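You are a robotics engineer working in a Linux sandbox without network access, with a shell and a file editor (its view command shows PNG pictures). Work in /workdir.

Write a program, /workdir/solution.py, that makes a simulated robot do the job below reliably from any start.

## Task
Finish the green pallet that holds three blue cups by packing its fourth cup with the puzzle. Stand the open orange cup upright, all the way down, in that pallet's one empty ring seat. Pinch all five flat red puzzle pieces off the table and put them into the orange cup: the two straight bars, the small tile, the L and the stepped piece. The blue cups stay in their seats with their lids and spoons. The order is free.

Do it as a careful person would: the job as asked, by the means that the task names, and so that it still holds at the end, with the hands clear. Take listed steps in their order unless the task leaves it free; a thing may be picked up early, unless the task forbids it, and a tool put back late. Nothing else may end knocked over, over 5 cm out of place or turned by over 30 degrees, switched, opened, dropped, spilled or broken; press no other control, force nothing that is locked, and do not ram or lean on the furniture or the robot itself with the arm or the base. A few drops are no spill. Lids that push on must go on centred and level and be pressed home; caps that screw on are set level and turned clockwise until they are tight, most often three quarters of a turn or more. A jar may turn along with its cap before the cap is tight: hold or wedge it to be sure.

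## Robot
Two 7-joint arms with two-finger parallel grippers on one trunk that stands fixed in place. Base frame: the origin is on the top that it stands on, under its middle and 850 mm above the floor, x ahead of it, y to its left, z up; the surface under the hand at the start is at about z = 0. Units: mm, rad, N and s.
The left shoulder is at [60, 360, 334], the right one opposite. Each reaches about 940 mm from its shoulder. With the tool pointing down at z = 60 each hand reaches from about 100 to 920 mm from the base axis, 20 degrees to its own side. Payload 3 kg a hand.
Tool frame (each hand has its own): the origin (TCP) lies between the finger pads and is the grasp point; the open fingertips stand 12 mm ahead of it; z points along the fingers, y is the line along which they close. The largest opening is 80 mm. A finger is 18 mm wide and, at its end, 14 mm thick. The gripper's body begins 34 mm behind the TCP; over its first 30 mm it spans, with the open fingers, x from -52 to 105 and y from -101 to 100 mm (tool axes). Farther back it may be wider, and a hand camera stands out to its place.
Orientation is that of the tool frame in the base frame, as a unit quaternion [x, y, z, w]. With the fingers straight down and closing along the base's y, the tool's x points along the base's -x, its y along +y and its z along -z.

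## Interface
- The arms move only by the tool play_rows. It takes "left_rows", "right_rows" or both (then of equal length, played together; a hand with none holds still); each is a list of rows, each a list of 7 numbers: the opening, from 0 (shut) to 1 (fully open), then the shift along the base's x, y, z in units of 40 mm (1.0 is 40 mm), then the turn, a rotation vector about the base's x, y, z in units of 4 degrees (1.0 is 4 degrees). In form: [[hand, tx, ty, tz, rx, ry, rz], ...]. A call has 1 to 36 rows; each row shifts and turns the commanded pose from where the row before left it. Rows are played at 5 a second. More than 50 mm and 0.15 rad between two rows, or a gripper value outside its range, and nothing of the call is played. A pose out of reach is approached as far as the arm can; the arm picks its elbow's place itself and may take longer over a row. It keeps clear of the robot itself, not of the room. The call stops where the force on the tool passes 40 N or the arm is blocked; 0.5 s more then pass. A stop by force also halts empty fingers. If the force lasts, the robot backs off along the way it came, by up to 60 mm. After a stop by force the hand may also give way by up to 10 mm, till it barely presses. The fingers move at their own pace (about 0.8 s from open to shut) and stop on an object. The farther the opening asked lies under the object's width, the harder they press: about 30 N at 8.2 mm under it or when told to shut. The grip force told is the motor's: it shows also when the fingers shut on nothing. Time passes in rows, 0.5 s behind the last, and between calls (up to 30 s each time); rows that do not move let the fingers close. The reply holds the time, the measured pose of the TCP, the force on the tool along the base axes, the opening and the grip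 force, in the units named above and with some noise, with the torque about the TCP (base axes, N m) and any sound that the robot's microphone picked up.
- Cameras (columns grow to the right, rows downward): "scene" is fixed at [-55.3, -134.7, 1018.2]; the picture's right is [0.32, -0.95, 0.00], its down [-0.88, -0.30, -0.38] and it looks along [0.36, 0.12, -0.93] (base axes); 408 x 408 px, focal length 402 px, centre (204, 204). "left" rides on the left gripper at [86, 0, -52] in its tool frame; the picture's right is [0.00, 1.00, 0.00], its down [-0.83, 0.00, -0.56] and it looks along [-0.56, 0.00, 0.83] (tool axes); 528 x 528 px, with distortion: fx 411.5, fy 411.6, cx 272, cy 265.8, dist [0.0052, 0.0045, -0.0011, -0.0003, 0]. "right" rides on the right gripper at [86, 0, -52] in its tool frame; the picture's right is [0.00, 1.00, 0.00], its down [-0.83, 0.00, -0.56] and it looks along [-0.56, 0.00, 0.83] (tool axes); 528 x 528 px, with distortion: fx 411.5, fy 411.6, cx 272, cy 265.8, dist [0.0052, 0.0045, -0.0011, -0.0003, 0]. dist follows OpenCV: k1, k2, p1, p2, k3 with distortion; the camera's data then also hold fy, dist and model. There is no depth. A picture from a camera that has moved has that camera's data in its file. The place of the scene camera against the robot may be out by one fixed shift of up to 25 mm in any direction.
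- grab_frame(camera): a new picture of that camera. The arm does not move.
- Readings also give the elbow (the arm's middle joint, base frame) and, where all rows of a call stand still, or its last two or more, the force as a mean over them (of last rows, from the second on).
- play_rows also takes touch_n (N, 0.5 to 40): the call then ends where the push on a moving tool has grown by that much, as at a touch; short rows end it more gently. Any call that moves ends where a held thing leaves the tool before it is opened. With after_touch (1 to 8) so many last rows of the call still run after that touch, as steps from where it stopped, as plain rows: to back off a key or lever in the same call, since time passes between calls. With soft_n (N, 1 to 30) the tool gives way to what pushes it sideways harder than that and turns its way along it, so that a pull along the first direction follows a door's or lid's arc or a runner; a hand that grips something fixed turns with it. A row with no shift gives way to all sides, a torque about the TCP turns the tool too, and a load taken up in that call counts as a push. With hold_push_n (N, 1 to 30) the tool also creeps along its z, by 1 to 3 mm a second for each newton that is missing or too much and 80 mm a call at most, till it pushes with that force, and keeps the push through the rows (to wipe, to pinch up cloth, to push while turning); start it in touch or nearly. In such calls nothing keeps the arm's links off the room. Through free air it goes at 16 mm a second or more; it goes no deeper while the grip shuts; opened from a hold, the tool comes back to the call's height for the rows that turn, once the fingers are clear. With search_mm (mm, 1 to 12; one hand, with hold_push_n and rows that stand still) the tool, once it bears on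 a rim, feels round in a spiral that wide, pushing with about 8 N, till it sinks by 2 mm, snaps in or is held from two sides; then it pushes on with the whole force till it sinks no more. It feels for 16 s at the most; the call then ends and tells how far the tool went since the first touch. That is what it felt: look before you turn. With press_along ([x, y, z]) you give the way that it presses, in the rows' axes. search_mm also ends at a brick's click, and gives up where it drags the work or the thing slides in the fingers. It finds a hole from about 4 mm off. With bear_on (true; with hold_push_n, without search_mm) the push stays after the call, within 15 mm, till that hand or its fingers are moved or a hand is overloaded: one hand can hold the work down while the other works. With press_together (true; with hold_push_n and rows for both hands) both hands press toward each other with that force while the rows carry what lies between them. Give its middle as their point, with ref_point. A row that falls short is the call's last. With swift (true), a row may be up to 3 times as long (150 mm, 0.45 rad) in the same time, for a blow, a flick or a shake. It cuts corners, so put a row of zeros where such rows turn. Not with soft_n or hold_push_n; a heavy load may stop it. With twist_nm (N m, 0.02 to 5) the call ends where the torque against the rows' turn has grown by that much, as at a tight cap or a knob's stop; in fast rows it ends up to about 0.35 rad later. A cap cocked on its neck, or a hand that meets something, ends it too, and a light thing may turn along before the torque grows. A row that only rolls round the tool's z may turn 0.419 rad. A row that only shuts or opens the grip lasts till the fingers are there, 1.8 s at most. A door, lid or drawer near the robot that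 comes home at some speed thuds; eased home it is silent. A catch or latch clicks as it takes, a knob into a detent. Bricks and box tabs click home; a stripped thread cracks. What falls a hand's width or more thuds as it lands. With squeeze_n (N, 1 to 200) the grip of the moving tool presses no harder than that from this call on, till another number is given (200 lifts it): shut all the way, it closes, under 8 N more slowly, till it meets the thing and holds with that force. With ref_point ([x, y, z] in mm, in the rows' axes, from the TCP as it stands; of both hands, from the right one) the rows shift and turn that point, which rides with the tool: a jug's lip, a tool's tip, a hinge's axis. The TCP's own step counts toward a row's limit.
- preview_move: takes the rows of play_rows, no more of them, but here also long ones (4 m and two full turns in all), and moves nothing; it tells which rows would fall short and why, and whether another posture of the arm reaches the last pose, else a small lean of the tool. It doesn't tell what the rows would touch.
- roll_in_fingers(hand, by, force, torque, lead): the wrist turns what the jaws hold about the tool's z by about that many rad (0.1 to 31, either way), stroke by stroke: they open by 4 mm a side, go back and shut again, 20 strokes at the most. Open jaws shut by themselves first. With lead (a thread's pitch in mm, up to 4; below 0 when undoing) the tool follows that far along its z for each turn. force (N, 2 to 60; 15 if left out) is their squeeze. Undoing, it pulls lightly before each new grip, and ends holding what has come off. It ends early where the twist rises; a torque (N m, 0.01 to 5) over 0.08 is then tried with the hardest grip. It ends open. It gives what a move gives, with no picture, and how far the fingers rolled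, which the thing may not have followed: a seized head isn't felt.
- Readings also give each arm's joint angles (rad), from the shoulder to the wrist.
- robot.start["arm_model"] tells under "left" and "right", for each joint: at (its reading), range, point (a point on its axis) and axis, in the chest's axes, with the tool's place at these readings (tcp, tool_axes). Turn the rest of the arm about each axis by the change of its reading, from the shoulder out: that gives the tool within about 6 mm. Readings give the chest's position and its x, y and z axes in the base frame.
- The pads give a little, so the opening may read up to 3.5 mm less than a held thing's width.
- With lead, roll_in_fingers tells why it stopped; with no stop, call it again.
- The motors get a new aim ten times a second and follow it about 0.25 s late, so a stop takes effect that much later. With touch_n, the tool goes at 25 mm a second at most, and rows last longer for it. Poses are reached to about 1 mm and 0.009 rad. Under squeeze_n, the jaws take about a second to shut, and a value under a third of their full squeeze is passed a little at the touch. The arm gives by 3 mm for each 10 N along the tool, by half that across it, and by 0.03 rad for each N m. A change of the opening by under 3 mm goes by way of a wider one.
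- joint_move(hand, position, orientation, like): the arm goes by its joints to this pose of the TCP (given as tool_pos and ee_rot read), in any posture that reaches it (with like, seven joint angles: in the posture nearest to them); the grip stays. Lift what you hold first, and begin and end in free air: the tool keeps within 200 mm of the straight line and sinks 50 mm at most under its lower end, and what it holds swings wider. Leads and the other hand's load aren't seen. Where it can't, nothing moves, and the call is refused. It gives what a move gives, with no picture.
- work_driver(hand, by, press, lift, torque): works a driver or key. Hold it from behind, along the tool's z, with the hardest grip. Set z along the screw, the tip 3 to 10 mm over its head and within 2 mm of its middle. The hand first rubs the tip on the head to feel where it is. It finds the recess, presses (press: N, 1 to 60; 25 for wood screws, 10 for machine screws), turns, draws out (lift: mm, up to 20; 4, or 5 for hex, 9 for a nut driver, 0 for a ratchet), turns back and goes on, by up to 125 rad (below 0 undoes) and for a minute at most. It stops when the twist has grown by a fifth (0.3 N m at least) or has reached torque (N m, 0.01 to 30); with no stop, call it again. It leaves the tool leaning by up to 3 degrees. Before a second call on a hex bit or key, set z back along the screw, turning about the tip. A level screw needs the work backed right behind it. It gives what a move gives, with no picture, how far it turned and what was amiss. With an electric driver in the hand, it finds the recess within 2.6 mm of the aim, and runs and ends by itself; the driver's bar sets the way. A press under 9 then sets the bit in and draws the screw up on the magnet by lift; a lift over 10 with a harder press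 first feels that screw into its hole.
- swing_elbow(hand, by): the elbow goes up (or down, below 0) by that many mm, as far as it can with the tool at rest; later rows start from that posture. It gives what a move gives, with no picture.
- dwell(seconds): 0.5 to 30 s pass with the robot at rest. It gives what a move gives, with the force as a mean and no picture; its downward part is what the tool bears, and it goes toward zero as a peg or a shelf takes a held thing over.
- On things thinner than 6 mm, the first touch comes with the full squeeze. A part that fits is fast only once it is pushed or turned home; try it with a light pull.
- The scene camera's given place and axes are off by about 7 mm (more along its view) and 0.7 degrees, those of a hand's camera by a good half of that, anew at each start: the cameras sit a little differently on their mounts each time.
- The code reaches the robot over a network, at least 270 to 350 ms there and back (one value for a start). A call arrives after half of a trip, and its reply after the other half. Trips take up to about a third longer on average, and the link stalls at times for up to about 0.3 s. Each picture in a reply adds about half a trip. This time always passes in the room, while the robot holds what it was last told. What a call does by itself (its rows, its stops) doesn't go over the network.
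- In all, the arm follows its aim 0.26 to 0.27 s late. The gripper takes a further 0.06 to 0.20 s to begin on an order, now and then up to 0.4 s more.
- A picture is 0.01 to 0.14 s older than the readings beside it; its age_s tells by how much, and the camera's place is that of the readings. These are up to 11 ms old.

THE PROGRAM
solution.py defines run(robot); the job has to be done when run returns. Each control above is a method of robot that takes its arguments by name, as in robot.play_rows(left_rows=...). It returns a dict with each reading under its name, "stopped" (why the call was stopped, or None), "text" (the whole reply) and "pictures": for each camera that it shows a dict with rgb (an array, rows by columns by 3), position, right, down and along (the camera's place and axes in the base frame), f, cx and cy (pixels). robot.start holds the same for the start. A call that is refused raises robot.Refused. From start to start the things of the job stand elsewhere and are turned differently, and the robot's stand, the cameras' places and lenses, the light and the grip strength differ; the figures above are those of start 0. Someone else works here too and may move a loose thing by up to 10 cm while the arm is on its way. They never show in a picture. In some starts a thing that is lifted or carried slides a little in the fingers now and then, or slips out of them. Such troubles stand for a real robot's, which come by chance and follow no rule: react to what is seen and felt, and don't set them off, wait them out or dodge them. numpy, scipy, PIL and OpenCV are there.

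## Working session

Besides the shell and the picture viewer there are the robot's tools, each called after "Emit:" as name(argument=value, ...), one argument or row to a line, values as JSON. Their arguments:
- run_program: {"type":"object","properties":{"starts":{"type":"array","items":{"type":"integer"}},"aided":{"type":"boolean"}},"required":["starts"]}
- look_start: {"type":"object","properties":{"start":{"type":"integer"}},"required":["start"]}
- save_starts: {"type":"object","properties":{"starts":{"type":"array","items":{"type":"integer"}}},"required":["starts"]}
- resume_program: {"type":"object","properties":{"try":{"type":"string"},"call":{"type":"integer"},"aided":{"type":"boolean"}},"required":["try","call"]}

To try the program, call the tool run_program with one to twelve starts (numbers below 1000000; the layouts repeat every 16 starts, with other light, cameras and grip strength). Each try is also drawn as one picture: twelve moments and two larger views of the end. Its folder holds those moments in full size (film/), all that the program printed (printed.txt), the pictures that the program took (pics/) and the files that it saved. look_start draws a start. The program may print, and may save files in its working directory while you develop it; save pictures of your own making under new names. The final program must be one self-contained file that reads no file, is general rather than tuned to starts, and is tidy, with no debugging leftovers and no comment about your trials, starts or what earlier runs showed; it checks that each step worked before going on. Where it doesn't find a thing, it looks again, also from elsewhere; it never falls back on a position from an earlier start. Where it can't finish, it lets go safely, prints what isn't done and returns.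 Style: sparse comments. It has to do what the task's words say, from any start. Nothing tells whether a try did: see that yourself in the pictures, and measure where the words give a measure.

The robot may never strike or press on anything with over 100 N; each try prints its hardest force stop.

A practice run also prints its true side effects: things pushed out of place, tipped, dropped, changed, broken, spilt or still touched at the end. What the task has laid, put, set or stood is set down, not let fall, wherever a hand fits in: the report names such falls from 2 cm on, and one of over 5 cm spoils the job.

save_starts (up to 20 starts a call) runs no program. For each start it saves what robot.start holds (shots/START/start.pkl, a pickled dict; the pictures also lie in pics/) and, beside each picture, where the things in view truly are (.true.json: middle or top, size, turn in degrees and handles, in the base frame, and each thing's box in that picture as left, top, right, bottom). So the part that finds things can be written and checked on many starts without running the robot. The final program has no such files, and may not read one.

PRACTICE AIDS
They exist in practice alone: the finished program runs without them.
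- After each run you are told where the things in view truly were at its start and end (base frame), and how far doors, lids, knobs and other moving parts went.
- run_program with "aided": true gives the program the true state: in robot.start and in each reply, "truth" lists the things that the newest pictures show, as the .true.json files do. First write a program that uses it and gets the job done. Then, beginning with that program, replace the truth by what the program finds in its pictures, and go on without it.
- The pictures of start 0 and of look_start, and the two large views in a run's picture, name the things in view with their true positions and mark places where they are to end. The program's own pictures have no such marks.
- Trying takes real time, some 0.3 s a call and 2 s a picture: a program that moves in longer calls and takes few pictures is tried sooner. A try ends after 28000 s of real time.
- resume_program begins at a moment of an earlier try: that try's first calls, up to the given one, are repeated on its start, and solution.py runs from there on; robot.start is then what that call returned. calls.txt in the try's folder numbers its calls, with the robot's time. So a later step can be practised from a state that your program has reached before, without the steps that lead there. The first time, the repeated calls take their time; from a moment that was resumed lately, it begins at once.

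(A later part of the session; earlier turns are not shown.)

Emit:
run_program(
  starts=[100,101,102,103,104,105,106,107,108,109,110,111],
)

```text
start 100: the program ran to its end; ended at 724 s after 296 calls; force stops 0; side effects: none; picture: runs/016_start100/film.png
truly, at the start (base frame, mm): cup middle [440.0, -63.0, 48.0], turned -7.0 degrees; L-shaped puzzle piece middle [261.0, -169.0, 3.0], turned -32.0 degrees; stepped puzzle piece middle [626.0, -584.0, 3.0], turned -177.0 degrees; puzzle tile middle [244.0, -458.0, 3.0], turned 41.0 degrees; puzzle bar middle [465.0, -547.0, 3.0], turned -165.0 degrees; puzzle bar middle [535.0, -541.0, 3.0], turned 70.0 degrees; lid stopper middle [555.0, 76.0, 131.0], turned to 0.0 degrees (shut 0.0, open 80.0); coffee spoon middle [596.0, 48.0, 92.0], turned -66.0 degrees; cup lid middle [570.0, 89.0, 119.0], turned -54.0 degrees; cup middle [572.0, 80.0, 75.0], turned -54.0 degrees; lid stopper middle [578.0, 181.0, 131.0], turned to 0.0 degrees (shut 0.0, open 80.0); cup lid middle [565.0, 194.0, 119.0], turned 74.0 degrees; cup lid middle [450.0, 190.0, 119.0], turned 141.0 degrees; lid stopper middle [459.0, 209.0, 131.0], turned to 0.0 degrees (shut 0.0, open 80.0); cup middle [569.0, 202.0, 75.0], turned 74.0 degrees; suction tool middle [525.0, -608.0, 60.0], turned -152.0 degrees
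truly, at the end (base frame, mm): cup middle [460.0, 80.0, 75.0], turned -44.0 degrees; loaded pallet front right seat top [453.0, 87.0, 27.0], turned -90.0 degrees; L-shaped puzzle piece middle [455.0, 85.0, 60.0], turned -27.0 degrees; stepped puzzle piece middle [455.0, 86.0, 47.0], turned -162.0 degrees; puzzle tile middle [462.0, 87.0, 50.0], turned 105.0 degrees; puzzle bar middle [444.0, 90.0, 41.0], turned -111.0 degrees; puzzle bar middle [460.0, 83.0, 64.0], turned 141.0 degrees; lid stopper middle [555.0, 76.0, 131.0], turned to 0.0 degrees (shut 0.0, open 80.0); cup lid middle [570.0, 89.0, 119.0], turned -54.0 degrees; cup lid middle [450.0, 191.0, 119.0], turned 141.0 degrees; lid stopper middle [459.0, 209.0, 131.0], turned to 0.0 degrees (shut 0.0, open 80.0); coffee spoon middle [595.0, 48.0, 92.0], turned -57.0 degrees; lid stopper middle [578.0, 181.0, 131.0], turned to 0.0 degrees (shut 0.0, open 80.0); cup lid middle [565.0, 194.0, 119.0], turned 74.0 degrees; coffee spoon middle [416.0, 223.0, 92.0], turned 137.0 degrees; cup middle [572.0, 80.0, 75.0], turned -54.0 degrees
truly, parts that move: lid stopper turns from 0 (shut) to 80 (open) degrees: 0 at the start, 0 to 0 on the way, 0 at the end; lid stopper turns from 0 (shut) to 80 (open) degrees: 0 at the start, 0 to 0 on the way, 0 at the end; lid stopper turns from 0 (shut) to 80 (open) degrees: 0 at the start, 0 to 0 on the way, 0 at the end; lid stopper turns from 0 (shut) to 80 (open) degrees: 0 at the start, 0 to 0 on the way, 0 at the end
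Setback: a move ended early (None)
Done: the cup is seated and holds the five red pieces.

start 101: the program ran to its end; ended at 1353 s after 569 calls; force stops 0; side effects: none; picture: runs/016_start101/film.png
truly, at the start (base frame, mm): cup middle [310.0, -30.0, 48.0], turned -52.0 degrees; loaded pallet front right seat top [330.0, 190.0, 27.0], turned -90.0 degrees; L-shaped puzzle piece middle [196.0, -303.0, 3.0], turned 13.0 degrees; stepped puzzle piece middle [254.0, -134.0, 3.0], turned -52.0 degrees; puzzle tile middle [110.0, -195.0, 3.0], turned 175.0 degrees; puzzle bar middle [624.0, -163.0, 3.0], turned -114.0 degrees; puzzle bar middle [361.0, -306.0, 3.0], turned -106.0 degrees; lid stopper middle [455.0, 285.0, 131.0], turned to 0.0 degrees (shut 0.0, open 80.0); coffee spoon middle [457.0, 344.0, 92.0], turned 62.0 degrees; cup lid middle [442.0, 298.0, 119.0], turned 74.0 degrees; lid stopper middle [336.0, 313.0, 131.0], turned to 0.0 degrees (shut 0.0, open 80.0); cup lid middle [447.0, 193.0, 119.0], turned -54.0 degrees; lid stopper middle [432.0, 180.0, 131.0], turned to 0.0 degrees (shut 0.0, open 80.0); cup middle [446.0, 306.0, 75.0], turned 74.0 degrees; cup lid middle [327.0, 294.0, 119.0], turned 141.0 degrees; coffee spoon middle [473.0, 152.0, 92.0], turned -66.0 degrees
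truly, at the end (base frame, mm): cup middle [335.0, 184.0, 75.0], turned -57.0 degrees; loaded pallet front right seat top [330.0, 191.0, 27.0], turned -90.0 degrees; L-shaped puzzle piece middle [332.0, 192.0, 60.0], turned 98.0 degrees; puzzle tile middle [339.0, 188.0, 52.0], turned -107.0 degrees; puzzle bar middle [325.0, 188.0, 47.0], turned -59.0 degrees; lid stopper middle [432.0, 180.0, 131.0], turned to 0.0 degrees (shut 0.0, open 80.0); cup lid middle [447.0, 193.0, 119.0], turned -54.0 degrees; cup lid middle [327.0, 294.0, 119.0], turned 141.0 degrees; lid stopper middle [336.0, 313.0, 131.0], turned to 0.0 degrees (shut 0.0, open 80.0); coffee spoon middle [472.0, 153.0, 93.0], turned -56.0 degrees; lid stopper middle [455.0, 285.0, 131.0], turned to 0.0 degrees (shut 0.0, open 80.0); cup lid middle [442.0, 298.0, 119.0], turned 74.0 degrees; coffee spoon middle [293.0, 327.0, 93.0], turned 139.0 degrees; cup middle [449.0, 184.0, 75.0], turned -54.0 degrees; cup middle [323.0, 302.0, 75.0], turned 141.0 degrees; coffee spoon middle [457.0, 343.0, 93.0], turned 72.0 degrees
truly, parts that move: lid stopper turns from 0 (shut) to 80 (open) degrees: 0 at the start, 0 to 0 on the way, 0 at the end; lid stopper turns from 0 (shut) to 80 (open) degrees: 0 at the start, 0 to 0 on the way, 0 at the end; lid stopper turns from 0 (shut) to 80 (open) degrees: 0 at the start, 0 to 0 on the way, 0 at the end; lid stopper turns from 0 (shut) to 80 (open) degrees: 0 at the start, 0 to 0 on the way, 0 at the end
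Setback: a move ended early (stopped in row 13 (right hand): the held thing left the tool; the commanded pose is now the measured one)
Done: the cup is seated and holds the five red pieces.

start 102: the program ran to its end; ended at 567 s after 234 calls; force stops 0; side effects: none; picture: runs/016_start102/film.png
truly, at the start (base frame, mm): cup middle [404.0, -40.0, 48.0], turned 22.0 degrees; loaded pallet front right seat top [453.0, 245.0, 27.0], turned -90.0 degrees; L-shaped puzzle piece middle [370.0, -383.0, 3.0], turned -73.0 degrees; stepped puzzle piece middle [293.0, -297.0, 3.0], turned -27.0 degrees; puzzle tile middle [587.0, -335.0, 3.0], turned -161.0 degrees; puzzle bar middle [571.0, -142.0, 3.0], turned -138.0 degrees; puzzle bar middle [509.0, -437.0, 3.0], turned 18.0 degrees; coffee spoon middle [596.0, 207.0, 92.0], turned -66.0 degrees; lid stopper middle [555.0, 235.0, 131.0], turned to 0.0 degrees (shut 0.0, open 80.0); cup lid middle [570.0, 248.0, 119.0], turned -54.0 degrees; cup middle [572.0, 239.0, 75.0], turned -54.0 degrees; suction tool middle [525.0, -608.0, 60.0], turned -152.0 degrees; puzzle tile middle [270.0, -75.0, 3.0], turned -90.0 degrees; lid stopper middle [578.0, 340.0, 131.0], turned to 0.0 degrees (shut 0.0, open 80.0); cup pallet middle [250.0, -605.0, 25.0], turned -90.0 degrees; cup lid middle [450.0, 349.0, 119.0], turned 141.0 degrees
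truly, at the end (base frame, mm): cup middle [459.0, 252.0, 75.0], turned 45.0 degrees; loaded pallet front right seat top [453.0, 246.0, 27.0], turned -90.0 degrees; L-shaped puzzle piece middle [449.0, 251.0, 55.0], turned 1.0 degrees; stepped puzzle piece middle [454.0, 242.0, 39.0], turned 43.0 degrees; puzzle tile middle [449.0, 253.0, 60.0], turned -98.0 degrees; puzzle bar middle [450.0, 249.0, 49.0], turned -92.0 degrees; puzzle bar middle [447.0, 247.0, 42.0], turned 76.0 degrees; lid stopper middle [555.0, 235.0, 131.0], turned to 0.0 degrees (shut 0.0, open 80.0); cup lid middle [570.0, 248.0, 119.0], turned -54.0 degrees; cup lid middle [450.0, 349.0, 119.0], turned 141.0 degrees; lid stopper middle [459.0, 368.0, 131.0], turned to 0.0 degrees (shut 0.0, open 80.0); coffee spoon middle [596.0, 207.0, 92.0], turned -60.0 degrees; lid stopper middle [578.0, 340.0, 131.0], turned to 0.0 degrees (shut 0.0, open 80.0); cup lid middle [565.0, 353.0, 119.0], turned 74.0 degrees; coffee spoon middle [415.0, 382.0, 92.0], turned 135.0 degrees; cup middle [572.0, 239.0, 75.0], turned -54.0 degrees
truly, parts that move: lid stopper turns from 0 (shut) to 80 (open) degrees: 0 at the start, 0 to 0 on the way, 0 at the end; lid stopper turns from 0 (shut) to 80 (open) degrees: 0 at the start, 0 to 0 on the way, 0 at the end; lid stopper turns from 0 (shut) to 80 (open) degrees: 0 at the start, 0 to 0 on the way, 0 at the end; lid stopper turns from 0 (shut) to 80 (open) degrees: 0 at the start, 0 to 0 on the way, 0 at the end
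Setback: a move ended early (stopped in row 21 (right hand): the held thing left the tool; the commanded pose is now the measured one)
Done: the cup is seated and holds the five red pieces.

start 103: the program ran to its end; ended at 1233 s after 546 calls; force stops 0; side effects: none; picture: runs/016_start103/film.png
truly, at the start (base frame, mm): cup middle [298.0, 26.0, 48.0], turned 72.0 degrees; loaded pallet front right seat top [453.0, 232.0, 27.0], turned -90.0 degrees; L-shaped puzzle piece middle [198.0, -333.0, 3.0], turned 30.0 degrees; stepped puzzle piece middle [566.0, -285.0, 3.0], turned -50.0 degrees; puzzle tile middle [316.0, -359.0, 3.0], turned 159.0 degrees; puzzle bar middle [564.0, -24.0, 3.0], turned 88.0 degrees; puzzle bar middle [486.0, -234.0, 3.0], turned -117.0 degrees; suction tool middle [524.0, -558.0, 60.0], turned -152.0 degrees; lid stopper middle [555.0, 221.0, 131.0], turned to 0.0 degrees (shut 0.0, open 80.0); coffee spoon middle [596.0, 194.0, 92.0], turned -66.0 degrees; cup lid middle [570.0, 235.0, 119.0], turned -54.0 degrees; cup middle [572.0, 226.0, 75.0], turned -54.0 degrees; lid stopper middle [578.0, 327.0, 131.0], turned to 0.0 degrees (shut 0.0, open 80.0); cup lid middle [451.0, 336.0, 119.0], turned 141.0 degrees; lid stopper middle [459.0, 355.0, 131.0], turned to 0.0 degrees (shut 0.0, open 80.0); cup lid middle [565.0, 340.0, 119.0], turned 74.0 degrees
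truly, at the end (base frame, mm): cup middle [460.0, 238.0, 75.0], turned 44.0 degrees; loaded pallet front right seat top [453.0, 232.0, 27.0], turned -90.0 degrees; L-shaped puzzle piece middle [454.0, 226.0, 58.0], turned 42.0 degrees; stepped puzzle piece middle [453.0, 232.0, 46.0], turned 4.0 degrees; puzzle tile middle [459.0, 231.0, 52.0], turned -144.0 degrees; puzzle bar middle [456.0, 235.0, 40.0], turned 129.0 degrees; lid stopper middle [555.0, 221.0, 131.0], turned to 0.0 degrees (shut 0.0, open 80.0); cup lid middle [570.0, 235.0, 119.0], turned -54.0 degrees; cup lid middle [451.0, 336.0, 119.0], turned 141.0 degrees; lid stopper middle [459.0, 355.0, 131.0], turned to 0.0 degrees (shut 0.0, open 80.0); coffee spoon middle [595.0, 195.0, 93.0], turned -56.0 degrees; lid stopper middle [578.0, 327.0, 131.0], turned to 0.0 degrees (shut 0.0, open 80.0); cup lid middle [565.0, 340.0, 119.0], turned 74.0 degrees; coffee spoon middle [416.0, 368.0, 93.0], turned 139.0 degrees; cup middle [572.0, 226.0, 75.0], turned -54.0 degrees; cup middle [446.0, 344.0, 75.0], turned 141.0 degrees
truly, parts that move: lid stopper turns from 0 (shut) to 80 (open) degrees: 0 at the start, 0 to 0 on the way, 0 at the end; lid stopper turns from 0 (shut) to 80 (open) degrees: 0 at the start, 0 to 0 on the way, 0 at the end; lid stopper turns from 0 (shut) to 80 (open) degrees: 0 at the start, 0 to 0 on the way, 0 at the end; lid stopper turns from 0 (shut) to 80 (open) degrees: 0 at the start, 0 to 0 on the way, 0 at the end
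Setback: a move ended early (stopped in row 24 (right hand): the held thing left the tool; the commanded pose is now the measured one)
Done: the cup is seated and holds the five red pieces.

start 104: the program ran to its end; ended at 1302 s after 558 calls; force stops 0; side effects: none; picture: runs/016_start104/film.png
truly, at the start (base frame, mm): cup middle [340.0, -17.0, 48.0], turned -20.0 degrees; loaded pallet front right seat top [398.0, 140.0, 27.0], turned -90.0 degrees; L-shaped puzzle piece middle [527.0, -392.0, 3.0], turned -143.0 degrees; stepped puzzle piece middle [398.0, -217.0, 3.0], turned 116.0 degrees; puzzle tile middle [393.0, -402.0, 3.0], turned -134.0 degrees; puzzle bar middle [444.0, -333.0, 3.0], turned 169.0 degrees; puzzle bar middle [530.0, -289.0, 3.0], turned -86.0 degrees; coffee spoon middle [541.0, 102.0, 92.0], turned -66.0 degrees; suction tool middle [525.0, -608.0, 60.0], turned -152.0 degrees; lid stopper middle [500.0, 130.0, 131.0], turned to 0.0 degrees (shut 0.0, open 80.0); cup lid middle [515.0, 143.0, 119.0], turned -54.0 degrees; cup middle [517.0, 134.0, 75.0], turned -54.0 degrees; cup pallet middle [250.0, -605.0, 25.0], turned -90.0 degrees; cup lid middle [395.0, 244.0, 119.0], turned 141.0 degrees; cup pallet middle [455.0, 194.0, 25.0], turned -90.0 degrees; cup middle [391.0, 252.0, 75.0], turned 141.0 degrees
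truly, at the end (base frame, mm): cup middle [406.0, 137.0, 75.0], turned -35.0 degrees; loaded pallet front right seat top [398.0, 141.0, 27.0], turned -90.0 degrees; L-shaped puzzle piece middle [401.0, 142.0, 53.0], turned -96.0 degrees; stepped puzzle piece middle [404.0, 145.0, 46.0], turned 165.0 degrees; puzzle tile middle [395.0, 140.0, 59.0], turned -54.0 degrees; puzzle bar middle [401.0, 140.0, 34.0], turned -143.0 degrees; puzzle bar middle [401.0, 142.0, 40.0], turned -36.0 degrees; lid stopper middle [500.0, 130.0, 131.0], turned to 0.0 degrees (shut 0.0, open 80.0); cup lid middle [516.0, 143.0, 119.0], turned -54.0 degrees; cup lid middle [396.0, 245.0, 119.0], turned 141.0 degrees; lid stopper middle [405.0, 263.0, 131.0], turned to 0.0 degrees (shut 0.0, open 80.0); coffee spoon middle [540.0, 103.0, 92.0], turned -56.0 degrees; lid stopper middle [524.0, 235.0, 131.0], turned to 0.0 degrees (shut 0.0, open 80.0); cup lid middle [511.0, 248.0, 119.0], turned 74.0 degrees; coffee spoon middle [361.0, 277.0, 92.0], turned 139.0 degrees; cup middle [518.0, 134.0, 75.0], turned -54.0 degrees
truly, parts that move: lid stopper turns from 0 (shut) to 80 (open) degrees: 0 at the start, 0 to 0 on the way, 0 at the end; lid stopper turns from 0 (shut) to 80 (open) degrees: 0 at the start, 0 to 0 on the way, 0 at the end; lid stopper turns from 0 (shut) to 80 (open) degrees: 0 at the start, 0 to 0 on the way, 0 at the end; lid stopper turns from 0 (shut) to 80 (open) degrees: 0 at the start, 0 to 0 on the way, 0 at the end; lid stopper turns from 0 (shut) to 80 (open) degrees: 0 at the start, 0 to 0 on the way, 0 at the end; lid stopper turns from 0 (shut) to 80 (open) degrees: 0 at the start, 0 to 0 on the way, 0 at the end
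Setback: a move ended early (None)
Done: the cup is seated and holds the five red pieces.

start 105: the program ran to its end; ended at 628 s after 266 calls; force stops 0; side effects: none; picture: runs/016_start105/film.png
truly, at the start (base frame, mm): cup middle [229.0, -54.0, 48.0], turned 108.0 degrees; loaded pallet front right seat top [366.0, 140.0, 27.0], turned -90.0 degrees; L-shaped puzzle piece middle [373.0, -283.0, 3.0], turned 161.0 degrees; stepped puzzle piece middle [542.0, -425.0, 3.0], turned -176.0 degrees; puzzle tile middle [346.0, -601.0, 3.0], turned -127.0 degrees; puzzle bar middle [446.0, -88.0, 3.0], turned 119.0 degrees; puzzle bar middle [384.0, -208.0, 3.0], turned -29.0 degrees; coffee spoon middle [509.0, 102.0, 92.0], turned -66.0 degrees; lid stopper middle [468.0, 129.0, 131.0], turned to 0.0 degrees (shut 0.0, open 80.0); cup lid middle [483.0, 143.0, 119.0], turned -54.0 degrees; cup middle [485.0, 134.0, 75.0], turned -54.0 degrees; lid stopper middle [491.0, 235.0, 131.0], turned to 0.0 degrees (shut 0.0, open 80.0); suction tool middle [474.0, -608.0, 60.0], turned -152.0 degrees; cup lid middle [478.0, 248.0, 119.0], turned 74.0 degrees; cup pallet middle [200.0, -605.0, 25.0], turned -90.0 degrees; cup lid middle [364.0, 244.0, 119.0], turned 141.0 degrees
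truly, at the end (base frame, mm): cup middle [359.0, 147.0, 75.0], turned 134.0 degrees; loaded pallet front right seat top [366.0, 140.0, 27.0], turned -90.0 degrees; L-shaped puzzle piece middle [367.0, 141.0, 45.0], turned -125.0 degrees; stepped puzzle piece middle [361.0, 148.0, 48.0], turned -117.0 degrees; puzzle tile middle [362.0, 147.0, 55.0], turned -21.0 degrees; puzzle bar middle [364.0, 147.0, 62.0], turned 159.0 degrees; puzzle bar middle [364.0, 140.0, 34.0], turned -15.0 degrees; lid stopper middle [468.0, 129.0, 131.0], turned to 0.0 degrees (shut 0.0, open 80.0); cup lid middle [483.0, 143.0, 119.0], turned -54.0 degrees; cup lid middle [364.0, 244.0, 119.0], turned 141.0 degrees; lid stopper middle [372.0, 263.0, 131.0], turned to 0.0 degrees (shut 0.0, open 80.0); coffee spoon middle [509.0, 102.0, 92.0], turned -60.0 degrees; lid stopper middle [491.0, 235.0, 131.0], turned to 0.0 degrees (shut 0.0, open 80.0); cup lid middle [478.0, 248.0, 119.0], turned 74.0 degrees; coffee spoon middle [329.0, 277.0, 92.0], turned 135.0 degrees; cup middle [485.0, 134.0, 75.0], turned -54.0 degrees
truly, parts that move: lid stopper turns from 0 (shut) to 80 (open) degrees: 0 at the start, 0 to 0 on the way, 0 at the end; lid stopper turns from 0 (shut) to 80 (open) degrees: 0 at the start, 0 to 0 on the way, 0 at the end; lid stopper turns from 0 (shut) to 80 (open) degrees: 0 at the start, 0 to 0 on the way, 0 at the end; lid stopper turns from 0 (shut) to 80 (open) degrees: 0 at the start, 0 to 0 on the way, 0 at the end
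Setback: a move ended early (stopped in row 1 (right hand): the held thing left the tool; the commanded pose is now the measured one)
Done: the cup is seated and holds the five red pieces.

start 106: the program ran to its end; ended at 505 s after 210 calls; force stops 0; side effects: none; picture: runs/016_start106/film.png
truly, at the start (base frame, mm): cup middle [278.0, -89.0, 48.0], turned -160.0 degrees; loaded pallet front right seat top [453.0, 127.0, 27.0], turned -90.0 degrees; L-shaped puzzle piece middle [569.0, -245.0, 3.0], turned 57.0 degrees; stepped puzzle piece middle [516.0, -327.0, 3.0], turned 12.0 degrees; puzzle tile middle [285.0, -359.0, 3.0], turned -11.0 degrees; puzzle bar middle [513.0, -166.0, 3.0], turned 61.0 degrees; puzzle bar middle [508.0, -402.0, 3.0], turned -86.0 degrees; coffee spoon middle [596.0, 89.0, 92.0], turned -66.0 degrees; lid stopper middle [555.0, 116.0, 131.0], turned to 0.0 degrees (shut 0.0, open 80.0); cup lid middle [570.0, 130.0, 119.0], turned -54.0 degrees; cup middle [572.0, 121.0, 75.0], turned -54.0 degrees; suction tool middle [524.0, -558.0, 60.0], turned -152.0 degrees; lid stopper middle [578.0, 222.0, 131.0], turned to 0.0 degrees (shut 0.0, open 80.0); cup lid middle [565.0, 235.0, 119.0], turned 74.0 degrees; cup lid middle [451.0, 231.0, 119.0], turned 141.0 degrees; cup middle [569.0, 242.0, 75.0], turned 74.0 degrees
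truly, at the end (base frame, mm): cup middle [446.0, 127.0, 75.0], turned -179.0 degrees; loaded pallet front right seat top [453.0, 127.0, 27.0], turned -90.0 degrees; L-shaped puzzle piece middle [451.0, 125.0, 53.0], turned 93.0 degrees; stepped puzzle piece middle [454.0, 127.0, 37.0], turned 58.0 degrees; puzzle tile middle [461.0, 130.0, 62.0], turned 51.0 degrees; puzzle bar middle [459.0, 131.0, 56.0], turned -41.0 degrees; lid stopper middle [555.0, 116.0, 131.0], turned to 0.0 degrees (shut 0.0, open 80.0); cup lid middle [570.0, 130.0, 119.0], turned -54.0 degrees; cup lid middle [451.0, 231.0, 119.0], turned 141.0 degrees; lid stopper middle [459.0, 250.0, 131.0], turned to 0.0 degrees (shut 0.0, open 80.0); coffee spoon middle [596.0, 89.0, 92.0], turned -60.0 degrees; lid stopper middle [578.0, 222.0, 131.0], turned to 0.0 degrees (shut 0.0, open 80.0); cup lid middle [565.0, 235.0, 119.0], turned 74.0 degrees; coffee spoon middle [416.0, 264.0, 92.0], turned 135.0 degrees; cup middle [572.0, 121.0, 75.0], turned -54.0 degrees; cup middle [446.0, 239.0, 75.0], turned 141.0 degrees
truly, parts that move: lid stopper turns from 0 (shut) to 80 (open) degrees: 0 at the start, 0 to 0 on the way, 0 at the end; lid stopper turns from 0 (shut) to 80 (open) degrees: 0 at the start, 0 to 0 on the way, 0 at the end; lid stopper turns from 0 (shut) to 80 (open) degrees: 0 at the start, 0 to 0 on the way, 0 at the end; lid stopper turns from 0 (shut) to 80 (open) degrees: 0 at the start, 0 to 0 on the way, 0 at the end
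Done: the cup is seated and holds the five red pieces.

start 107: the program ran to its end; ended at 649 s after 276 calls; force stops 0; side effects: none; picture: runs/016_start107/film.png
truly, at the start (base frame, mm): cup middle [342.0, -169.0, 48.0], turned 88.0 degrees; loaded pallet front right seat top [453.0, 121.0, 27.0], turned -90.0 degrees; L-shaped puzzle piece middle [509.0, -158.0, 3.0], turned 4.0 degrees; stepped puzzle piece middle [664.0, -660.0, -5.0], turned -86.0 degrees; puzzle tile middle [255.0, -285.0, 3.0], turned -101.0 degrees; puzzle bar middle [420.0, -249.0, 3.0], turned -49.0 degrees; puzzle bar middle [556.0, -374.0, 3.0], turned 124.0 degrees; lid stopper middle [555.0, 111.0, 131.0], turned to 0.0 degrees (shut 0.0, open 80.0); coffee spoon middle [596.0, 83.0, 92.0], turned -66.0 degrees; cup lid middle [570.0, 124.0, 119.0], turned -54.0 degrees; cup middle [572.0, 115.0, 75.0], turned -54.0 degrees; lid stopper middle [578.0, 216.0, 131.0], turned to 0.0 degrees (shut 0.0, open 80.0); cup lid middle [565.0, 229.0, 119.0], turned 74.0 degrees; cup lid middle [450.0, 225.0, 119.0], turned 141.0 degrees; suction tool middle [525.0, -558.0, 60.0], turned -152.0 degrees; cup pallet middle [250.0, -555.0, 25.0], turned -90.0 degrees
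truly, at the end (base frame, mm): cup middle [461.0, 127.0, 75.0], turned 45.0 degrees; loaded pallet front right seat top [453.0, 121.0, 27.0], turned -90.0 degrees; L-shaped puzzle piece middle [445.0, 127.0, 47.0], turned 56.0 degrees; stepped puzzle piece middle [664.0, -660.0, -5.0], turned -86.0 degrees; puzzle tile middle [458.0, 115.0, 49.0], turned -76.0 degrees; puzzle bar middle [458.0, 117.0, 57.0], turned 179.0 degrees
truly, parts that move: lid stopper turns from 0 (shut) to 80 (open) degrees: 0 at the start, 0 to 0 on the way, 0 at the end; lid stopper turns from 0 (shut) to 80 (open) degrees: 0 at the start, 0 to 0 on the way, 0 at the end; lid stopper turns from 0 (shut) to 80 (open) degrees: 0 at the start, 0 to 0 on the way, 0 at the end; lid stopper turns from 0 (shut) to 80 (open) degrees: 0 at the start, 0 to 0 on the way, 0 at the end
Setback: the bar is not where it was
Setback: a move ended early (stopped in row 6 (right hand): the held thing left the tool; the commanded pose is now the measured one)
Setback: the hand cannot get at the stepped piece
Setback: a move ended early (stopped in row 10 (right hand): the held thing left the tool; the commanded pose is now the measured one)
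Setback: the hand cannot get at the stepped piece
Setback: the hand cannot get at the stepped piece
Setback: the hand cannot get at the stepped piece
Setback: the hand cannot get at the stepped piece
Setback: the hand cannot get at the stepped piece
Setback: the hand cannot get at the stepped piece
Setback: the hand cannot get at the stepped piece
Setback: the hand cannot get at the stepped piece
Not done: only 4 of 5 red pieces were seen going into the cup.

start 108: the program ran to its end; ended at 750 s after 323 calls; force stops 0; side effects: none; picture: runs/016_start108/film.png
truly, at the start (base frame, mm): cup middle [307.0, 7.0, 48.0], turned 158.0 degrees; loaded pallet front right seat top [347.0, 140.0, 27.0], turned -90.0 degrees; L-shaped puzzle piece middle [291.0, -445.0, 3.0], turned 41.0 degrees; stepped puzzle piece middle [540.0, -466.0, 3.0], turned -148.0 degrees; puzzle tile middle [287.0, -173.0, 3.0], turned -75.0 degrees; puzzle bar middle [278.0, -252.0, 3.0], turned 100.0 degrees; puzzle bar middle [492.0, -181.0, 3.0], turned 109.0 degrees; coffee spoon middle [490.0, 102.0, 92.0], turned -66.0 degrees; lid stopper middle [449.0, 129.0, 131.0], turned to 0.0 degrees (shut 0.0, open 80.0); cup lid middle [464.0, 143.0, 119.0], turned -54.0 degrees; cup middle [466.0, 134.0, 75.0], turned -54.0 degrees; suction tool middle [524.0, -608.0, 60.0], turned -152.0 degrees; lid stopper middle [472.0, 235.0, 131.0], turned to 0.0 degrees (shut 0.0, open 80.0); cup lid middle [459.0, 248.0, 119.0], turned 74.0 degrees; cup pallet middle [250.0, -605.0, 25.0], turned -90.0 degrees
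truly, at the end (base frame, mm): cup middle [338.0, 142.0, 75.0], turned 169.0 degrees; loaded pallet front right seat top [347.0, 140.0, 27.0], turned -90.0 degrees; L-shaped puzzle piece middle [346.0, 139.0, 48.0], turned 121.0 degrees; stepped puzzle piece middle [336.0, 144.0, 58.0], turned -78.0 degrees; puzzle tile middle [338.0, 137.0, 51.0], turned -60.0 degrees; puzzle bar middle [351.0, 142.0, 40.0], turned 108.0 degrees; puzzle bar middle [346.0, 139.0, 34.0], turned 152.0 degrees; lid stopper middle [449.0, 129.0, 131.0], turned to 0.0 degrees (shut 0.0, open 80.0); cup lid middle [464.0, 143.0, 119.0], turned -54.0 degrees; cup lid middle [345.0, 244.0, 119.0], turned 141.0 degrees; lid stopper middle [353.0, 263.0, 131.0], turned to 0.0 degrees (shut 0.0, open 80.0); coffee spoon middle [489.0, 102.0, 92.0], turned -58.0 degrees; lid stopper middle [472.0, 235.0, 131.0], turned to 0.0 degrees (shut 0.0, open 80.0); cup lid middle [459.0, 248.0, 119.0], turned 74.0 degrees; coffee spoon middle [310.0, 277.0, 92.0], turned 137.0 degrees; cup middle [466.0, 134.0, 75.0], turned -54.0 degrees
truly, parts that move: lid stopper turns from 0 (shut) to 80 (open) degrees: 0 at the start, 0 to 0 on the way, 0 at the end; lid stopper turns from 0 (shut) to 80 (open) degrees: 0 at the start, 0 to 0 on the way, 0 at the end; lid stopper turns from 0 (shut) to 80 (open) degrees: 0 at the start, 0 to 0 on the way, 0 at the end; lid stopper turns from 0 (shut) to 80 (open) degrees: 0 at the start, 0 to 0 on the way, 0 at the end
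Setback: a move ended early (None)
Setback: a move ended early (None)
Setback: the piece is not squarely between the fingers
Done: the cup is seated and holds the five red pieces.

start 109: the program ran to its end; ended at 334 s after 139 calls; force stops 0; side effects: none; picture: runs/016_start109/film.png
truly, at the start (base frame, mm): cup middle [278.0, -65.0, 48.0], turned -92.0 degrees; loaded pallet front right seat top [403.0, 91.0, 27.0], turned -90.0 degrees; L-shaped puzzle piece middle [329.0, -321.0, 3.0], turned 64.0 degrees; stepped puzzle piece middle [470.0, -405.0, 3.0], turned -172.0 degrees; puzzle tile middle [528.0, -280.0, 3.0], turned -156.0 degrees; puzzle bar middle [381.0, -296.0, 3.0], turned 89.0 degrees; puzzle bar middle [455.0, -474.0, 3.0], turned -67.0 degrees; coffee spoon middle [546.0, 53.0, 92.0], turned -66.0 degrees; cup lid middle [520.0, 94.0, 119.0], turned -54.0 degrees; cup middle [522.0, 85.0, 75.0], turned -54.0 degrees; cup lid middle [515.0, 199.0, 119.0], turned 74.0 degrees; suction tool middle [475.0, -608.0, 60.0], turned -152.0 degrees; cup lid middle [400.0, 195.0, 119.0], turned 141.0 degrees; cup pallet middle [460.0, 145.0, 25.0], turned -90.0 degrees; cup middle [396.0, 203.0, 75.0], turned 141.0 degrees; cup pallet middle [200.0, -605.0, 25.0], turned -90.0 degrees
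truly, at the end (base frame, mm): cup middle [405.0, 83.0, 75.0], turned -77.0 degrees; loaded pallet front right seat top [403.0, 91.0, 27.0], turned -90.0 degrees; L-shaped puzzle piece middle [403.0, 91.0, 53.0], turned 109.0 degrees; stepped puzzle piece middle [400.0, 94.0, 41.0], turned -97.0 degrees; puzzle tile middle [407.0, 86.0, 46.0], turned -116.0 degrees; puzzle bar middle [402.0, 92.0, 59.0], turned 49.0 degrees; lid stopper middle [505.0, 81.0, 131.0], turned to 0.0 degrees (shut 0.0, open 80.0); cup lid middle [520.0, 94.0, 119.0], turned -54.0 degrees; cup lid middle [400.0, 195.0, 119.0], turned 141.0 degrees; lid stopper middle [409.0, 214.0, 131.0], turned to 0.0 degrees (shut 0.0, open 80.0); coffee spoon middle [546.0, 53.0, 92.0], turned -62.0 degrees; lid stopper middle [528.0, 186.0, 131.0], turned to 0.0 degrees (shut 0.0, open 80.0); cup lid middle [515.0, 199.0, 119.0], turned 74.0 degrees; coffee spoon middle [365.0, 228.0, 92.0], turned 133.0 degrees; cup middle [522.0, 85.0, 75.0], turned -54.0 degrees; cup middle [396.0, 203.0, 75.0], turned 141.0 degrees
truly, parts that move: lid stopper turns from 0 (shut) to 80 (open) degrees: 0 at the start, 0 to 0 on the way, 0 at the end; lid stopper turns from 0 (shut) to 80 (open) degrees: 0 at the start, 0 to 0 on the way, 0 at the end; lid stopper turns from 0 (shut) to 80 (open) degrees: 0 at the start, 0 to 0 on the way, 0 at the end; lid stopper turns from 0 (shut) to 80 (open) degrees: 0 at the start, 0 to 0 on the way, 0 at the end
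Done: the cup is seated and holds the five red pieces.

start 110: the program ran to its end; ended at 1026 s after 440 calls; force stops 0; side effects: none; picture: runs/016_start110/film.png
truly, at the start (base frame, mm): cup middle [392.0, 98.0, 48.0], turned 74.0 degrees; loaded pallet front right seat top [453.0, 233.0, 27.0], turned -90.0 degrees; L-shaped puzzle piece middle [186.0, -181.0, 3.0], turned 94.0 degrees; stepped puzzle piece middle [338.0, -107.0, 3.0], turned -39.0 degrees; puzzle tile middle [450.0, -156.0, 3.0], turned -36.0 degrees; puzzle bar middle [604.0, -430.0, 3.0], turned 137.0 degrees; puzzle bar middle [452.0, -381.0, 3.0], turned -79.0 degrees; coffee spoon middle [596.0, 195.0, 92.0], turned -66.0 degrees; lid stopper middle [555.0, 222.0, 131.0], turned to 0.0 degrees (shut 0.0, open 80.0); cup lid middle [570.0, 236.0, 119.0], turned -54.0 degrees; lid stopper middle [578.0, 328.0, 131.0], turned to 0.0 degrees (shut 0.0, open 80.0); cup middle [572.0, 227.0, 75.0], turned -54.0 degrees; cup lid middle [565.0, 341.0, 119.0], turned 74.0 degrees; coffee spoon middle [580.0, 386.0, 92.0], turned 62.0 degrees; cup middle [569.0, 348.0, 75.0], turned 74.0 degrees; cup pallet middle [510.0, 287.0, 25.0], turned -90.0 degrees
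truly, at the end (base frame, mm): cup middle [458.0, 239.0, 75.0], turned 44.0 degrees; loaded pallet front right seat top [452.0, 234.0, 27.0], turned -90.0 degrees; L-shaped puzzle piece middle [452.0, 233.0, 48.0], turned 76.0 degrees; stepped puzzle piece middle [446.0, 226.0, 53.0], turned -10.0 degrees; puzzle bar middle [453.0, 236.0, 40.0], turned 170.0 degrees; puzzle bar middle [453.0, 226.0, 59.0], turned -13.0 degrees; lid stopper middle [554.0, 222.0, 131.0], turned to 0.0 degrees (shut 0.0, open 80.0); cup lid middle [570.0, 236.0, 119.0], turned -54.0 degrees; cup lid middle [450.0, 337.0, 119.0], turned 141.0 degrees; lid stopper middle [459.0, 356.0, 131.0], turned to 0.0 degrees (shut 0.0, open 80.0); coffee spoon middle [595.0, 195.0, 92.0], turned -56.0 degrees; lid stopper middle [578.0, 328.0, 131.0], turned to 0.0 degrees (shut 0.0, open 80.0); cup lid middle [565.0, 341.0, 119.0], turned 74.0 degrees; coffee spoon middle [416.0, 370.0, 92.0], turned 139.0 degrees; cup middle [572.0, 227.0, 75.0], turned -54.0 degrees; cup middle [446.0, 345.0, 75.0], turned 141.0 degrees
truly, parts that move: lid stopper turns from 0 (shut) to 80 (open) degrees: 0 at the start, 0 to 0 on the way, 0 at the end; lid stopper turns from 0 (shut) to 80 (open) degrees: 0 at the start, 0 to 0 on the way, 0 at the end; lid stopper turns from 0 (shut) to 80 (open) degrees: 0 at the start, 0 to 0 on the way, 0 at the end; lid stopper turns from 0 (shut) to 80 (open) degrees: 0 at the start, 0 to 0 on the way, 0 at the end; lid stopper turns from 0 (shut) to 80 (open) degrees: 0 at the start, 0 to 0 on the way, 0 at the end
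Setback: a move ended early (stopped in row 18 (right hand): the held thing left the tool; the commanded pose is now the measured one)
Done: the cup is seated and holds the five red pieces.

start 111: the program ran to its end; ended at 452 s after 179 calls; force stops 0; side effects: none; picture: runs/016_start111/film.png
truly, at the start (base frame, mm): cup middle [280.0, -95.0, 48.0], turned -159.0 degrees; L-shaped puzzle piece middle [409.0, -346.0, 3.0], turned 63.0 degrees; stepped puzzle piece middle [430.0, -719.0, 41.0], turned 166.0 degrees; puzzle tile middle [594.0, -556.0, 3.0], turned 57.0 degrees; puzzle bar middle [576.0, -265.0, 3.0], turned -92.0 degrees; puzzle bar middle [470.0, -307.0, 3.0], turned 24.0 degrees; coffee spoon middle [596.0, 33.0, 92.0], turned -66.0 degrees; cup lid middle [570.0, 74.0, 119.0], turned -54.0 degrees; suction tool middle [524.0, -608.0, 60.0], turned -152.0 degrees; cup middle [572.0, 65.0, 75.0], turned -54.0 degrees; lid stopper middle [578.0, 166.0, 131.0], turned to 0.0 degrees (shut 0.0, open 80.0); cup lid middle [565.0, 179.0, 119.0], turned 74.0 degrees; cup pallet middle [510.0, 125.0, 25.0], turned -90.0 degrees; cup middle [569.0, 186.0, 75.0], turned 74.0 degrees; cup pallet middle [250.0, -605.0, 25.0], turned -90.0 degrees; puzzle tile middle [270.0, -248.0, 3.0], turned -90.0 degrees
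truly, at the end (base frame, mm): cup middle [444.0, 73.0, 75.0], turned 164.0 degrees; loaded pallet front right seat top [453.0, 71.0, 27.0], turned -90.0 degrees; L-shaped puzzle piece middle [450.0, 70.0, 46.0], turned 125.0 degrees; stepped puzzle piece middle [457.0, 70.0, 62.0], turned -100.0 degrees; puzzle tile middle [459.0, 76.0, 55.0], turned 134.0 degrees; puzzle bar middle [458.0, 75.0, 49.0], turned -57.0 degrees; puzzle bar middle [452.0, 71.0, 34.0], turned 63.0 degrees; lid stopper middle [555.0, 60.0, 131.0], turned to 0.0 degrees (shut 0.0, open 80.0); cup lid middle [570.0, 74.0, 119.0], turned -54.0 degrees; cup lid middle [451.0, 175.0, 119.0], turned 141.0 degrees; lid stopper middle [459.0, 194.0, 131.0], turned to 0.0 degrees (shut 0.0, open 80.0); coffee spoon middle [596.0, 33.0, 92.0], turned -62.0 degrees; lid stopper middle [578.0, 166.0, 131.0], turned to 0.0 degrees (shut 0.0, open 80.0); cup lid middle [565.0, 179.0, 119.0], turned 74.0 degrees; coffee spoon middle [415.0, 208.0, 92.0], turned 133.0 degrees; cup middle [572.0, 65.0, 75.0], turned -54.0 degrees
truly, parts that move: lid stopper turns from 0 (shut) to 80 (open) degrees: 0 at the start, 0 to 0 on the way, 0 at the end; lid stopper turns from 0 (shut) to 80 (open) degrees: 0 at the start, 0 to 0 on the way, 0 at the end; lid stopper turns from 0 (shut) to 80 (open) degrees: 0 at the start, 0 to 0 on the way, 0 at the end; lid stopper turns from 0 (shut) to 80 (open) degrees: 0 at the start, 0 to 0 on the way, 0 at the end
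Setback: the cup's wall did not come between the fingers
Done: the cup is seated and holds the five red pieces.
```

```bash
cd /workdir; for s in 100 104 108; do echo == $s; grep -n -B6 "ended early" runs/016_start$s/log.txt | grep -v -e grab -e locate | cut -c1-260 | head -24; done
```

```text
== 100
== 104
245-[113   284s  385r] play r 5  [ 393.1 -403.3   63.2] [45.6  0.3  0.2] F [0.4, 0.1, -0.6] gap 22.9 q [-0.42  0.11  0.24  2.9  -0.19  0.15 -0.79] 
246-[113   284s  385r]    pick_piece () -> [ 393.43 -401.99   13.72   45.63   -0.05   -0.12] cpu 0.0
247-[113   284s  385r] >> put_in_cup
248-[113   284s  385r] >> release_point
249-[113   284s  385r]    release_point () -> [  0.   0. -11.] cpu 0.1
250-[114   291s  394r] play r 30  [396.8 136.5 184. ] [110.6   0.   -0.2] F [-0.8, -0.1, 0.5] gap 22.9 q [ 0.26  0.45  0.76  2.01 -0.42  0.84 -0.68] 
251:[114   291s  394r] !! put_in_cup a move ended early (None)
== 108
```

```bash
cd /workdir; for s in 101 103 104 110; do echo == $s; grep -e ">> survey" -e "!!" -e ">> put_in_cup" -e "END" -e STOP runs/016_start$s/log.txt | cut -c1-150 | sed -E 's/ F \[[^]]*\]//'; done
```

```text
== 101
[  1     2s    2r] >> survey
[ 44   109s  177r] play r 29 {'touch_n': 2.5} [298.6 209.3 110.9] [60.   0.4 -8.9] gap 4.3 q [ 0.8   0.58  0.43  1.91 -0.55  0.8 
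[ 57   138s  205r] >> put_in_cup
[ 70   171s  242r] >> put_in_cup
[ 83   202s  278r] >> put_in_cup
[ 96   238s  324r] >> put_in_cup
[ 97   241s  328r] play r 26  [310.2 -91.2 134.1] [31.1 21.1 -0.2] gap 0.0 q [0.37 0.03 0.41 2.58 0.09 0.89 0.17] STOP stopped in 
[ 97   241s  328r] !! put_in_cup a move ended early (stopped in row 13 (right hand): the held thing left the tool; the commanded pose is now the measu
[105   260s  349r] >> put_in_cup
[111   276s  372r] >> survey
[137   335s  454r] >> put_in_cup
[143   349s  475r] >> survey
[185   448s  641r] play r 11 {'touch_n': 2.5} [304.6  12.2  82.2] [165.2   0.1  -8.8] gap 4.1 q [ 0.04  0.36  0.77  2.6  -0.86  0.2
[209   512s  741r] play r 30 {'touch_n': 2.5} [295.5 201.  110.3] [75.3  0.  -8.7] gap 3.5 q [ 0.34  0.78  0.94  1.94 -1.    0.95  0
[215   524s  757r] >> survey
[260   627s  909r] play r 36 {'touch_n': 2.5} [283.   28.6  81.2] [120.   -0.4  -9. ] gap 4.0 q [ 0.22  0.33  0.69  2.56 -1.    0
[280   677s 1004r] play r 29 {'touch_n': 2.5} [298.7 209.  111.2] [59.8  0.1 -8.8] gap 3.5 q [ 0.48  0.72  0.8   1.89 -0.84  0.93 
[286   688s 1022r] >> survey
[327   785s 1177r] play r 35 {'touch_n': 2.5} [314.1   9.8  83.1] [-0.  -1.7  8.9] gap 4.0 q [ 0.24  0.29  0.59  2.63 -0.5   0.15  1
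[347   834s 1251r] play r 29 {'touch_n': 2.5} [298.1 209.6 110.3] [60.1 -0.2 -9. ] gap 3.6 q [ 0.47  0.73  0.81  1.89 -0.87  0.94  0
[353   846s 1264r] >> survey
[394   940s 1396r] play r 36 {'touch_n': 2.5} [282.6  27.9  81.9] [120.1  -0.7  -9.3] gap 3.9 q [-0.11  0.49  1.    2.53 -1.25  0.
[414   990s 1472r] play r 28 {'touch_n': 2.5} [294.6 200.2 110.5] [74.9 -0.2 -9. ] gap 4.7 q [-1.15 -0.69  2.33  2.    0.52  0.69
[420  1001s 1488r] >> survey
[462  1098s 1639r] play r 11 {'touch_n': 2.5} [304.5  11.   82.3] [165.1   0.   -8.6] gap 4.1 q [-0.4   0.7   1.16  2.53 -1.34  0.5
[486  1161s 1711r] play r 28 {'touch_n': 2.5} [294.5 200.7 112.2] [75.   0.2 -9.1] gap 4.5 q [ 0.53  0.63  0.71  1.96 -0.8   0.82  
[492  1173s 1727r] >> survey
[538  1277s 1874r] play r 12 {'touch_n': 2.5} [304.5  11.3  82.5] [164.9   0.3  -8.7] gap 4.0 q [ 0.02  0.36  0.79  2.59 -0.89  0.2
[562  1339s 1951r] play r 29 {'touch_n': 2.5} [297.4 209.4 110.2] [60.1  0.  -9. ] gap 4.5 q [ 0.38  0.8   0.93  1.87 -0.97  1.   
[569  1352s 1964r] END cpu 133.770820681
== 103
[  1     3s    3r] >> survey
[ 44   112s  163r] play r 30 {'touch_n': 2.5} [433.1 201.  110.6] [149.9   0.2  -8.4] gap 3.9 q [ 0.94  0.61  0.04  1.84 -0.03  0.
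[ 57   143s  195r] >> put_in_cup
[ 70   174s  228r] >> put_in_cup
[ 83   206s  266r] >> put_in_cup
[ 96   241s  309r] >> put_in_cup
[109   277s  357r] >> put_in_cup
[110   283s  364r] play r 31  [414.6 105.1 165.1] [60.9  8.9  0. ] gap 0.0 q [ 1.2   0.41 -0.29  1.95  0.12  0.95 -0.22] STOP stopp
[110   283s  364r] !! put_in_cup a move ended early (stopped in row 24 (right hand): the held thing left the tool; the commanded pose is now the measu
[111   284s  366r] >> survey
[137   336s  439r] >> put_in_cup
[143   350s  462r] >> survey
[184   436s  617r] play r 35 {'touch_n': 2.5} [297.9  81.3  82.8] [90.3  0.  -9.2] gap 4.4 q [ 1.07  0.33  0.    2.42 -0.43  0.35 
[204   484s  705r] play r 28 {'touch_n': 2.5} [463.  196.8 110.6] [15.3 -0.7  8.7] gap 3.7 q [0.92 0.66 0.01 1.74 0.18 0.65 0.53] S
[210   494s  720r] >> survey
[251   581s  863r] play r 35 {'touch_n': 2.5} [299.2  80.   82.7] [90.1  0.2 -9.4] gap 4.7 q [ 0.74  0.34  0.3   2.4  -0.65  0.4  
[271   628s  951r] play r 29 {'touch_n': 2.5} [418.7 243.4 109.4] [74.9  0.5 -9. ] gap 3.8 q [ 0.76  0.77  0.36  1.58 -0.54  0.87
[277   640s  968r] >> survey
[318   729s 1142r] play r 35 {'touch_n': 2.5} [299.6  70.6  82.2] [104.5  -0.4  -9.1] gap 3.5 q [ 0.35  0.4   0.63  2.42 -0.92  0.
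[338   778s 1228r] play r 29 {'touch_n': 2.5} [463.5 197.  112.1] [14.7  0.9  8.6] gap 3.6 q [ 0.42  0.76  0.57  1.71 -0.38  0.72 
[344   788s 1241r] >> survey
[385   878s 1375r] play r 35 {'touch_n': 2.5} [299.5  71.2  81.9] [105.1  -0.1  -9. ] gap 3.8 q [ 0.04  0.56  0.94  2.38 -1.16  0.
[405   926s 1453r] play r 28 {'touch_n': 2.5} [421.4 252.4 110.9] [60.   0.2 -9. ] gap 3.5 q [ 0.52  0.94  0.74  1.46 -0.87  1.09 
[411   937s 1469r] >> survey
[452  1026s 1621r] play r 35 {'touch_n': 2.5} [300.   90.5  85.4] [75.1 -0.8 -9.3] gap 3.3 q [-1.   -0.61  2.2   2.34  0.72  0.5  
[472  1073s 1689r] play r 29 {'touch_n': 2.5} [420.1 214.9 111.3] [119.9   0.3  -8.5] gap 3.7 q [-1.49 -0.78  2.44  1.77  0.63  0.6
[478  1085s 1703r] >> survey
[519  1174s 1819r] play r 35 {'touch_n': 2.5} [345.4  44.6  82.1] [14.9 -0.7  8.8] gap 3.4 q [-1.26 -0.5   2.29  2.38  1.07  0.53 -
[539  1220s 1889r] play r 30 {'touch_n': 2.5} [417.9 241.8 109.7] [75.1 -0.1 -8.7] gap 3.9 q [-1.48 -0.89  2.41  1.59  0.54  0.85 -0
[546  1233s 1906r] END cpu 130.003668209
== 104
[  1     4s    4r] >> survey
[ 48   121s  189r] play r 29 {'touch_n': 2.5} [362.1 142.8 110.2] [90.1  0.4 -8.8] gap 4.1 q [ 0.65  0.47  0.39  2.11 -0.57  0.59 -
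[ 61   152s  221r] >> put_in_cup
[ 74   185s  259r] >> put_in_cup
[ 87   218s  300r] >> put_in_cup
[100   252s  342r] >> put_in_cup
[113   284s  385r] >> put_in_cup
[114   291s  394r] !! put_in_cup a move ended early (None)
[116   304s  411r] play r 29 {'touch_n': 2.5} [ 393.  -399.1   14. ] [45.8  0.2  0.3] gap 22.9 q [-0.22  0.33 -0.02  2.83 -0.48 -0.
[118   308s  414r] >> survey
[144   363s  493r] >> put_in_cup
[150   380s  521r] >> survey
[191   472s  669r] play r 34 {'touch_n': 2.5} [376.  -21.4  83.6] [120.   -0.   -9.9] gap 4.0 q [-1.48 -0.36  2.46  2.56  0.79  0.2
[211   520s  750r] play r 30 {'touch_n': 2.5} [362.9 151.6 109.9] [75.1  0.9 -9.1] gap 4.1 q [-1.19 -0.72  2.24  2.04  0.63  0.7  -
[217   531s  767r] >> survey
[258   621s  898r] play r 35 {'touch_n': 2.5} [406.9 -38.3  84.3] [-0.1 -1.   8.7] gap 3.3 q [-1.51 -0.4   2.36  2.47  1.01  0.43 -
[278   669s  979r] play r 29 {'touch_n': 2.5} [361.7 141.9 109.5] [89.8  2.3 -8.8] gap 3.9 q [-1.3  -0.61  2.36  2.1   0.46  0.61 -
[284   682s 1000r] >> survey
[325   774s 1165r] play r 35 {'touch_n': 2.5} [405.7 -39.8  85.9] [ 0.  -1.2  9.1] gap 3.8 q [-1.51 -0.39  2.36  2.48  1.01  0.42 -
[345   824s 1243r] play r 30 {'touch_n': 2.5} [363.7 142.  107.8] [89.7  1.5 -8.5] gap 3.8 q [-1.33 -0.6   2.39  2.1   0.46  0.59 -
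[351   836s 1258r] >> survey
[392   927s 1384r] play r 34 {'touch_n': 2.5} [376.9 -22.   84.5] [119.6  -0.4 -10. ] gap 4.2 q [-1.62 -0.32  2.57  2.58  0.63  0.
[412   975s 1458r] play r 29 {'touch_n': 2.5} [361.1 142.7 108.2] [90.1  1.5 -8.8] gap 3.9 q [-1.33 -0.59  2.4   2.11  0.45  0.58 -
[418   988s 1473r] >> survey
[460  1081s 1630r] play r 11 {'touch_n': 2.5} [390.2 -32.1  86.1] [149.9  -0.3  -9.1] gap 3.9 q [-1.57 -0.34  2.48  2.53  0.91  0.
[484  1138s 1705r] play r 29 {'touch_n': 2.5} [362.8 151.4 109.5] [74.9  0.9 -8.9] gap 4.2 q [ 0.15  0.78  0.98  1.99 -1.04  0.94 
[490  1150s 1717r] >> survey
[531  1240s 1838r] play r 35 {'touch_n': 2.5} [405.5 -39.6  85.1] [-0.1 -1.4  9.3] gap 4.2 q [-1.52 -0.39  2.38  2.48  1.02  0.41 
[551  1287s 1908r] play r 29 {'touch_n': 2.5} [366.9 159.8 108.7] [59.9  2.8 -8.8] gap 3.7 q [-1.3  -0.71  2.32  1.95  0.5   0.79 -
[558  1301s 1924r] END cpu 131.165943011
== 110
[  1     4s    3r] >> survey
[ 44   109s  182r] play r 29 {'touch_n': 2.5} [418.4 245.5 111.1] [74.5  0.7 -9.1] gap 3.2 q [ 0.9   0.74  0.2   1.57 -0.4   0.84  0
[ 57   138s  211r] >> put_in_cup
[ 70   169s  244r] >> put_in_cup
[ 71   174s  249r] play r 34  [454.  -96.2 140.4] [128.9  -0.2  -0.2] gap 0.1 q [ 0.17  0.14  0.4   2.49 -0.1   0.53 -1.59] STOP s
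[ 71   174s  249r] !! put_in_cup a move ended early (stopped in row 18 (right hand): the held thing left the tool; the commanded pose is now the measu
[ 79   195s  272r] >> put_in_cup
[ 92   232s  321r] >> put_in_cup
[105   264s  367r] >> put_in_cup
[111   278s  391r] >> survey
[138   339s  468r] >> put_in_cup
[144   355s  492r] >> survey
[185   445s  640r] play r 36 {'touch_n': 2.5} [309.1  55.   81.9] [135.2  -0.5  -9. ] gap 4.2 q [ 0.67  0.31  0.28  2.52 -0.53  0.2
[205   495s  727r] play r 29 {'touch_n': 2.5} [417.7 225.7 110.9] [105.   -0.7  -8.6] gap 3.0 q [ 0.68  0.7   0.4   1.74 -0.54  0.7 
[211   508s  745r] >> survey
[256   607s  894r] play r 35 {'touch_n': 2.5} [299.3  70.6  82.3] [105.   -0.2  -9.1] gap 3.0 q [ 0.51  0.36  0.49  2.43 -0.81  0.3
[276   657s  979r] play r 29 {'touch_n': 2.5} [420.2 216.6 109.5] [120.1   0.3  -8.5] gap 4.1 q [ 0.5   0.74  0.58  1.76 -0.71  0.
[282   670s  999r] >> survey
[323   762s 1170r] play r 35 {'touch_n': 2.5} [299.8  71.7  82.8] [105.1  -0.4  -9. ] gap 3.7 q [ 0.23  0.45  0.75  2.4  -1.    0.
[343   812s 1246r] play r 29 {'touch_n': 2.5} [441.6 198.6 110.8] [165.1   0.2  -8.6] gap 3.6 q [ 0.09  1.01  1.03  1.75 -1.07  0.8
[349   826s 1261r] >> survey
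[390   918s 1396r] play r 36 {'touch_n': 2.5} [315.8  49.7  81. ] [149.9   0.1  -8.9] gap 3.9 q [-1.4  -0.38  2.54  2.48  0.82  0.
[410   967s 1467r] play r 28 {'touch_n': 2.5} [420.  251.9 111.1] [60.1  0.2 -8.8] gap 3.6 q [-1.38 -1.06  2.2   1.48  0.76  1.03 -
[416   978s 1480r] >> survey
[440  1026s 1551r] END cpu 106.148852445
```

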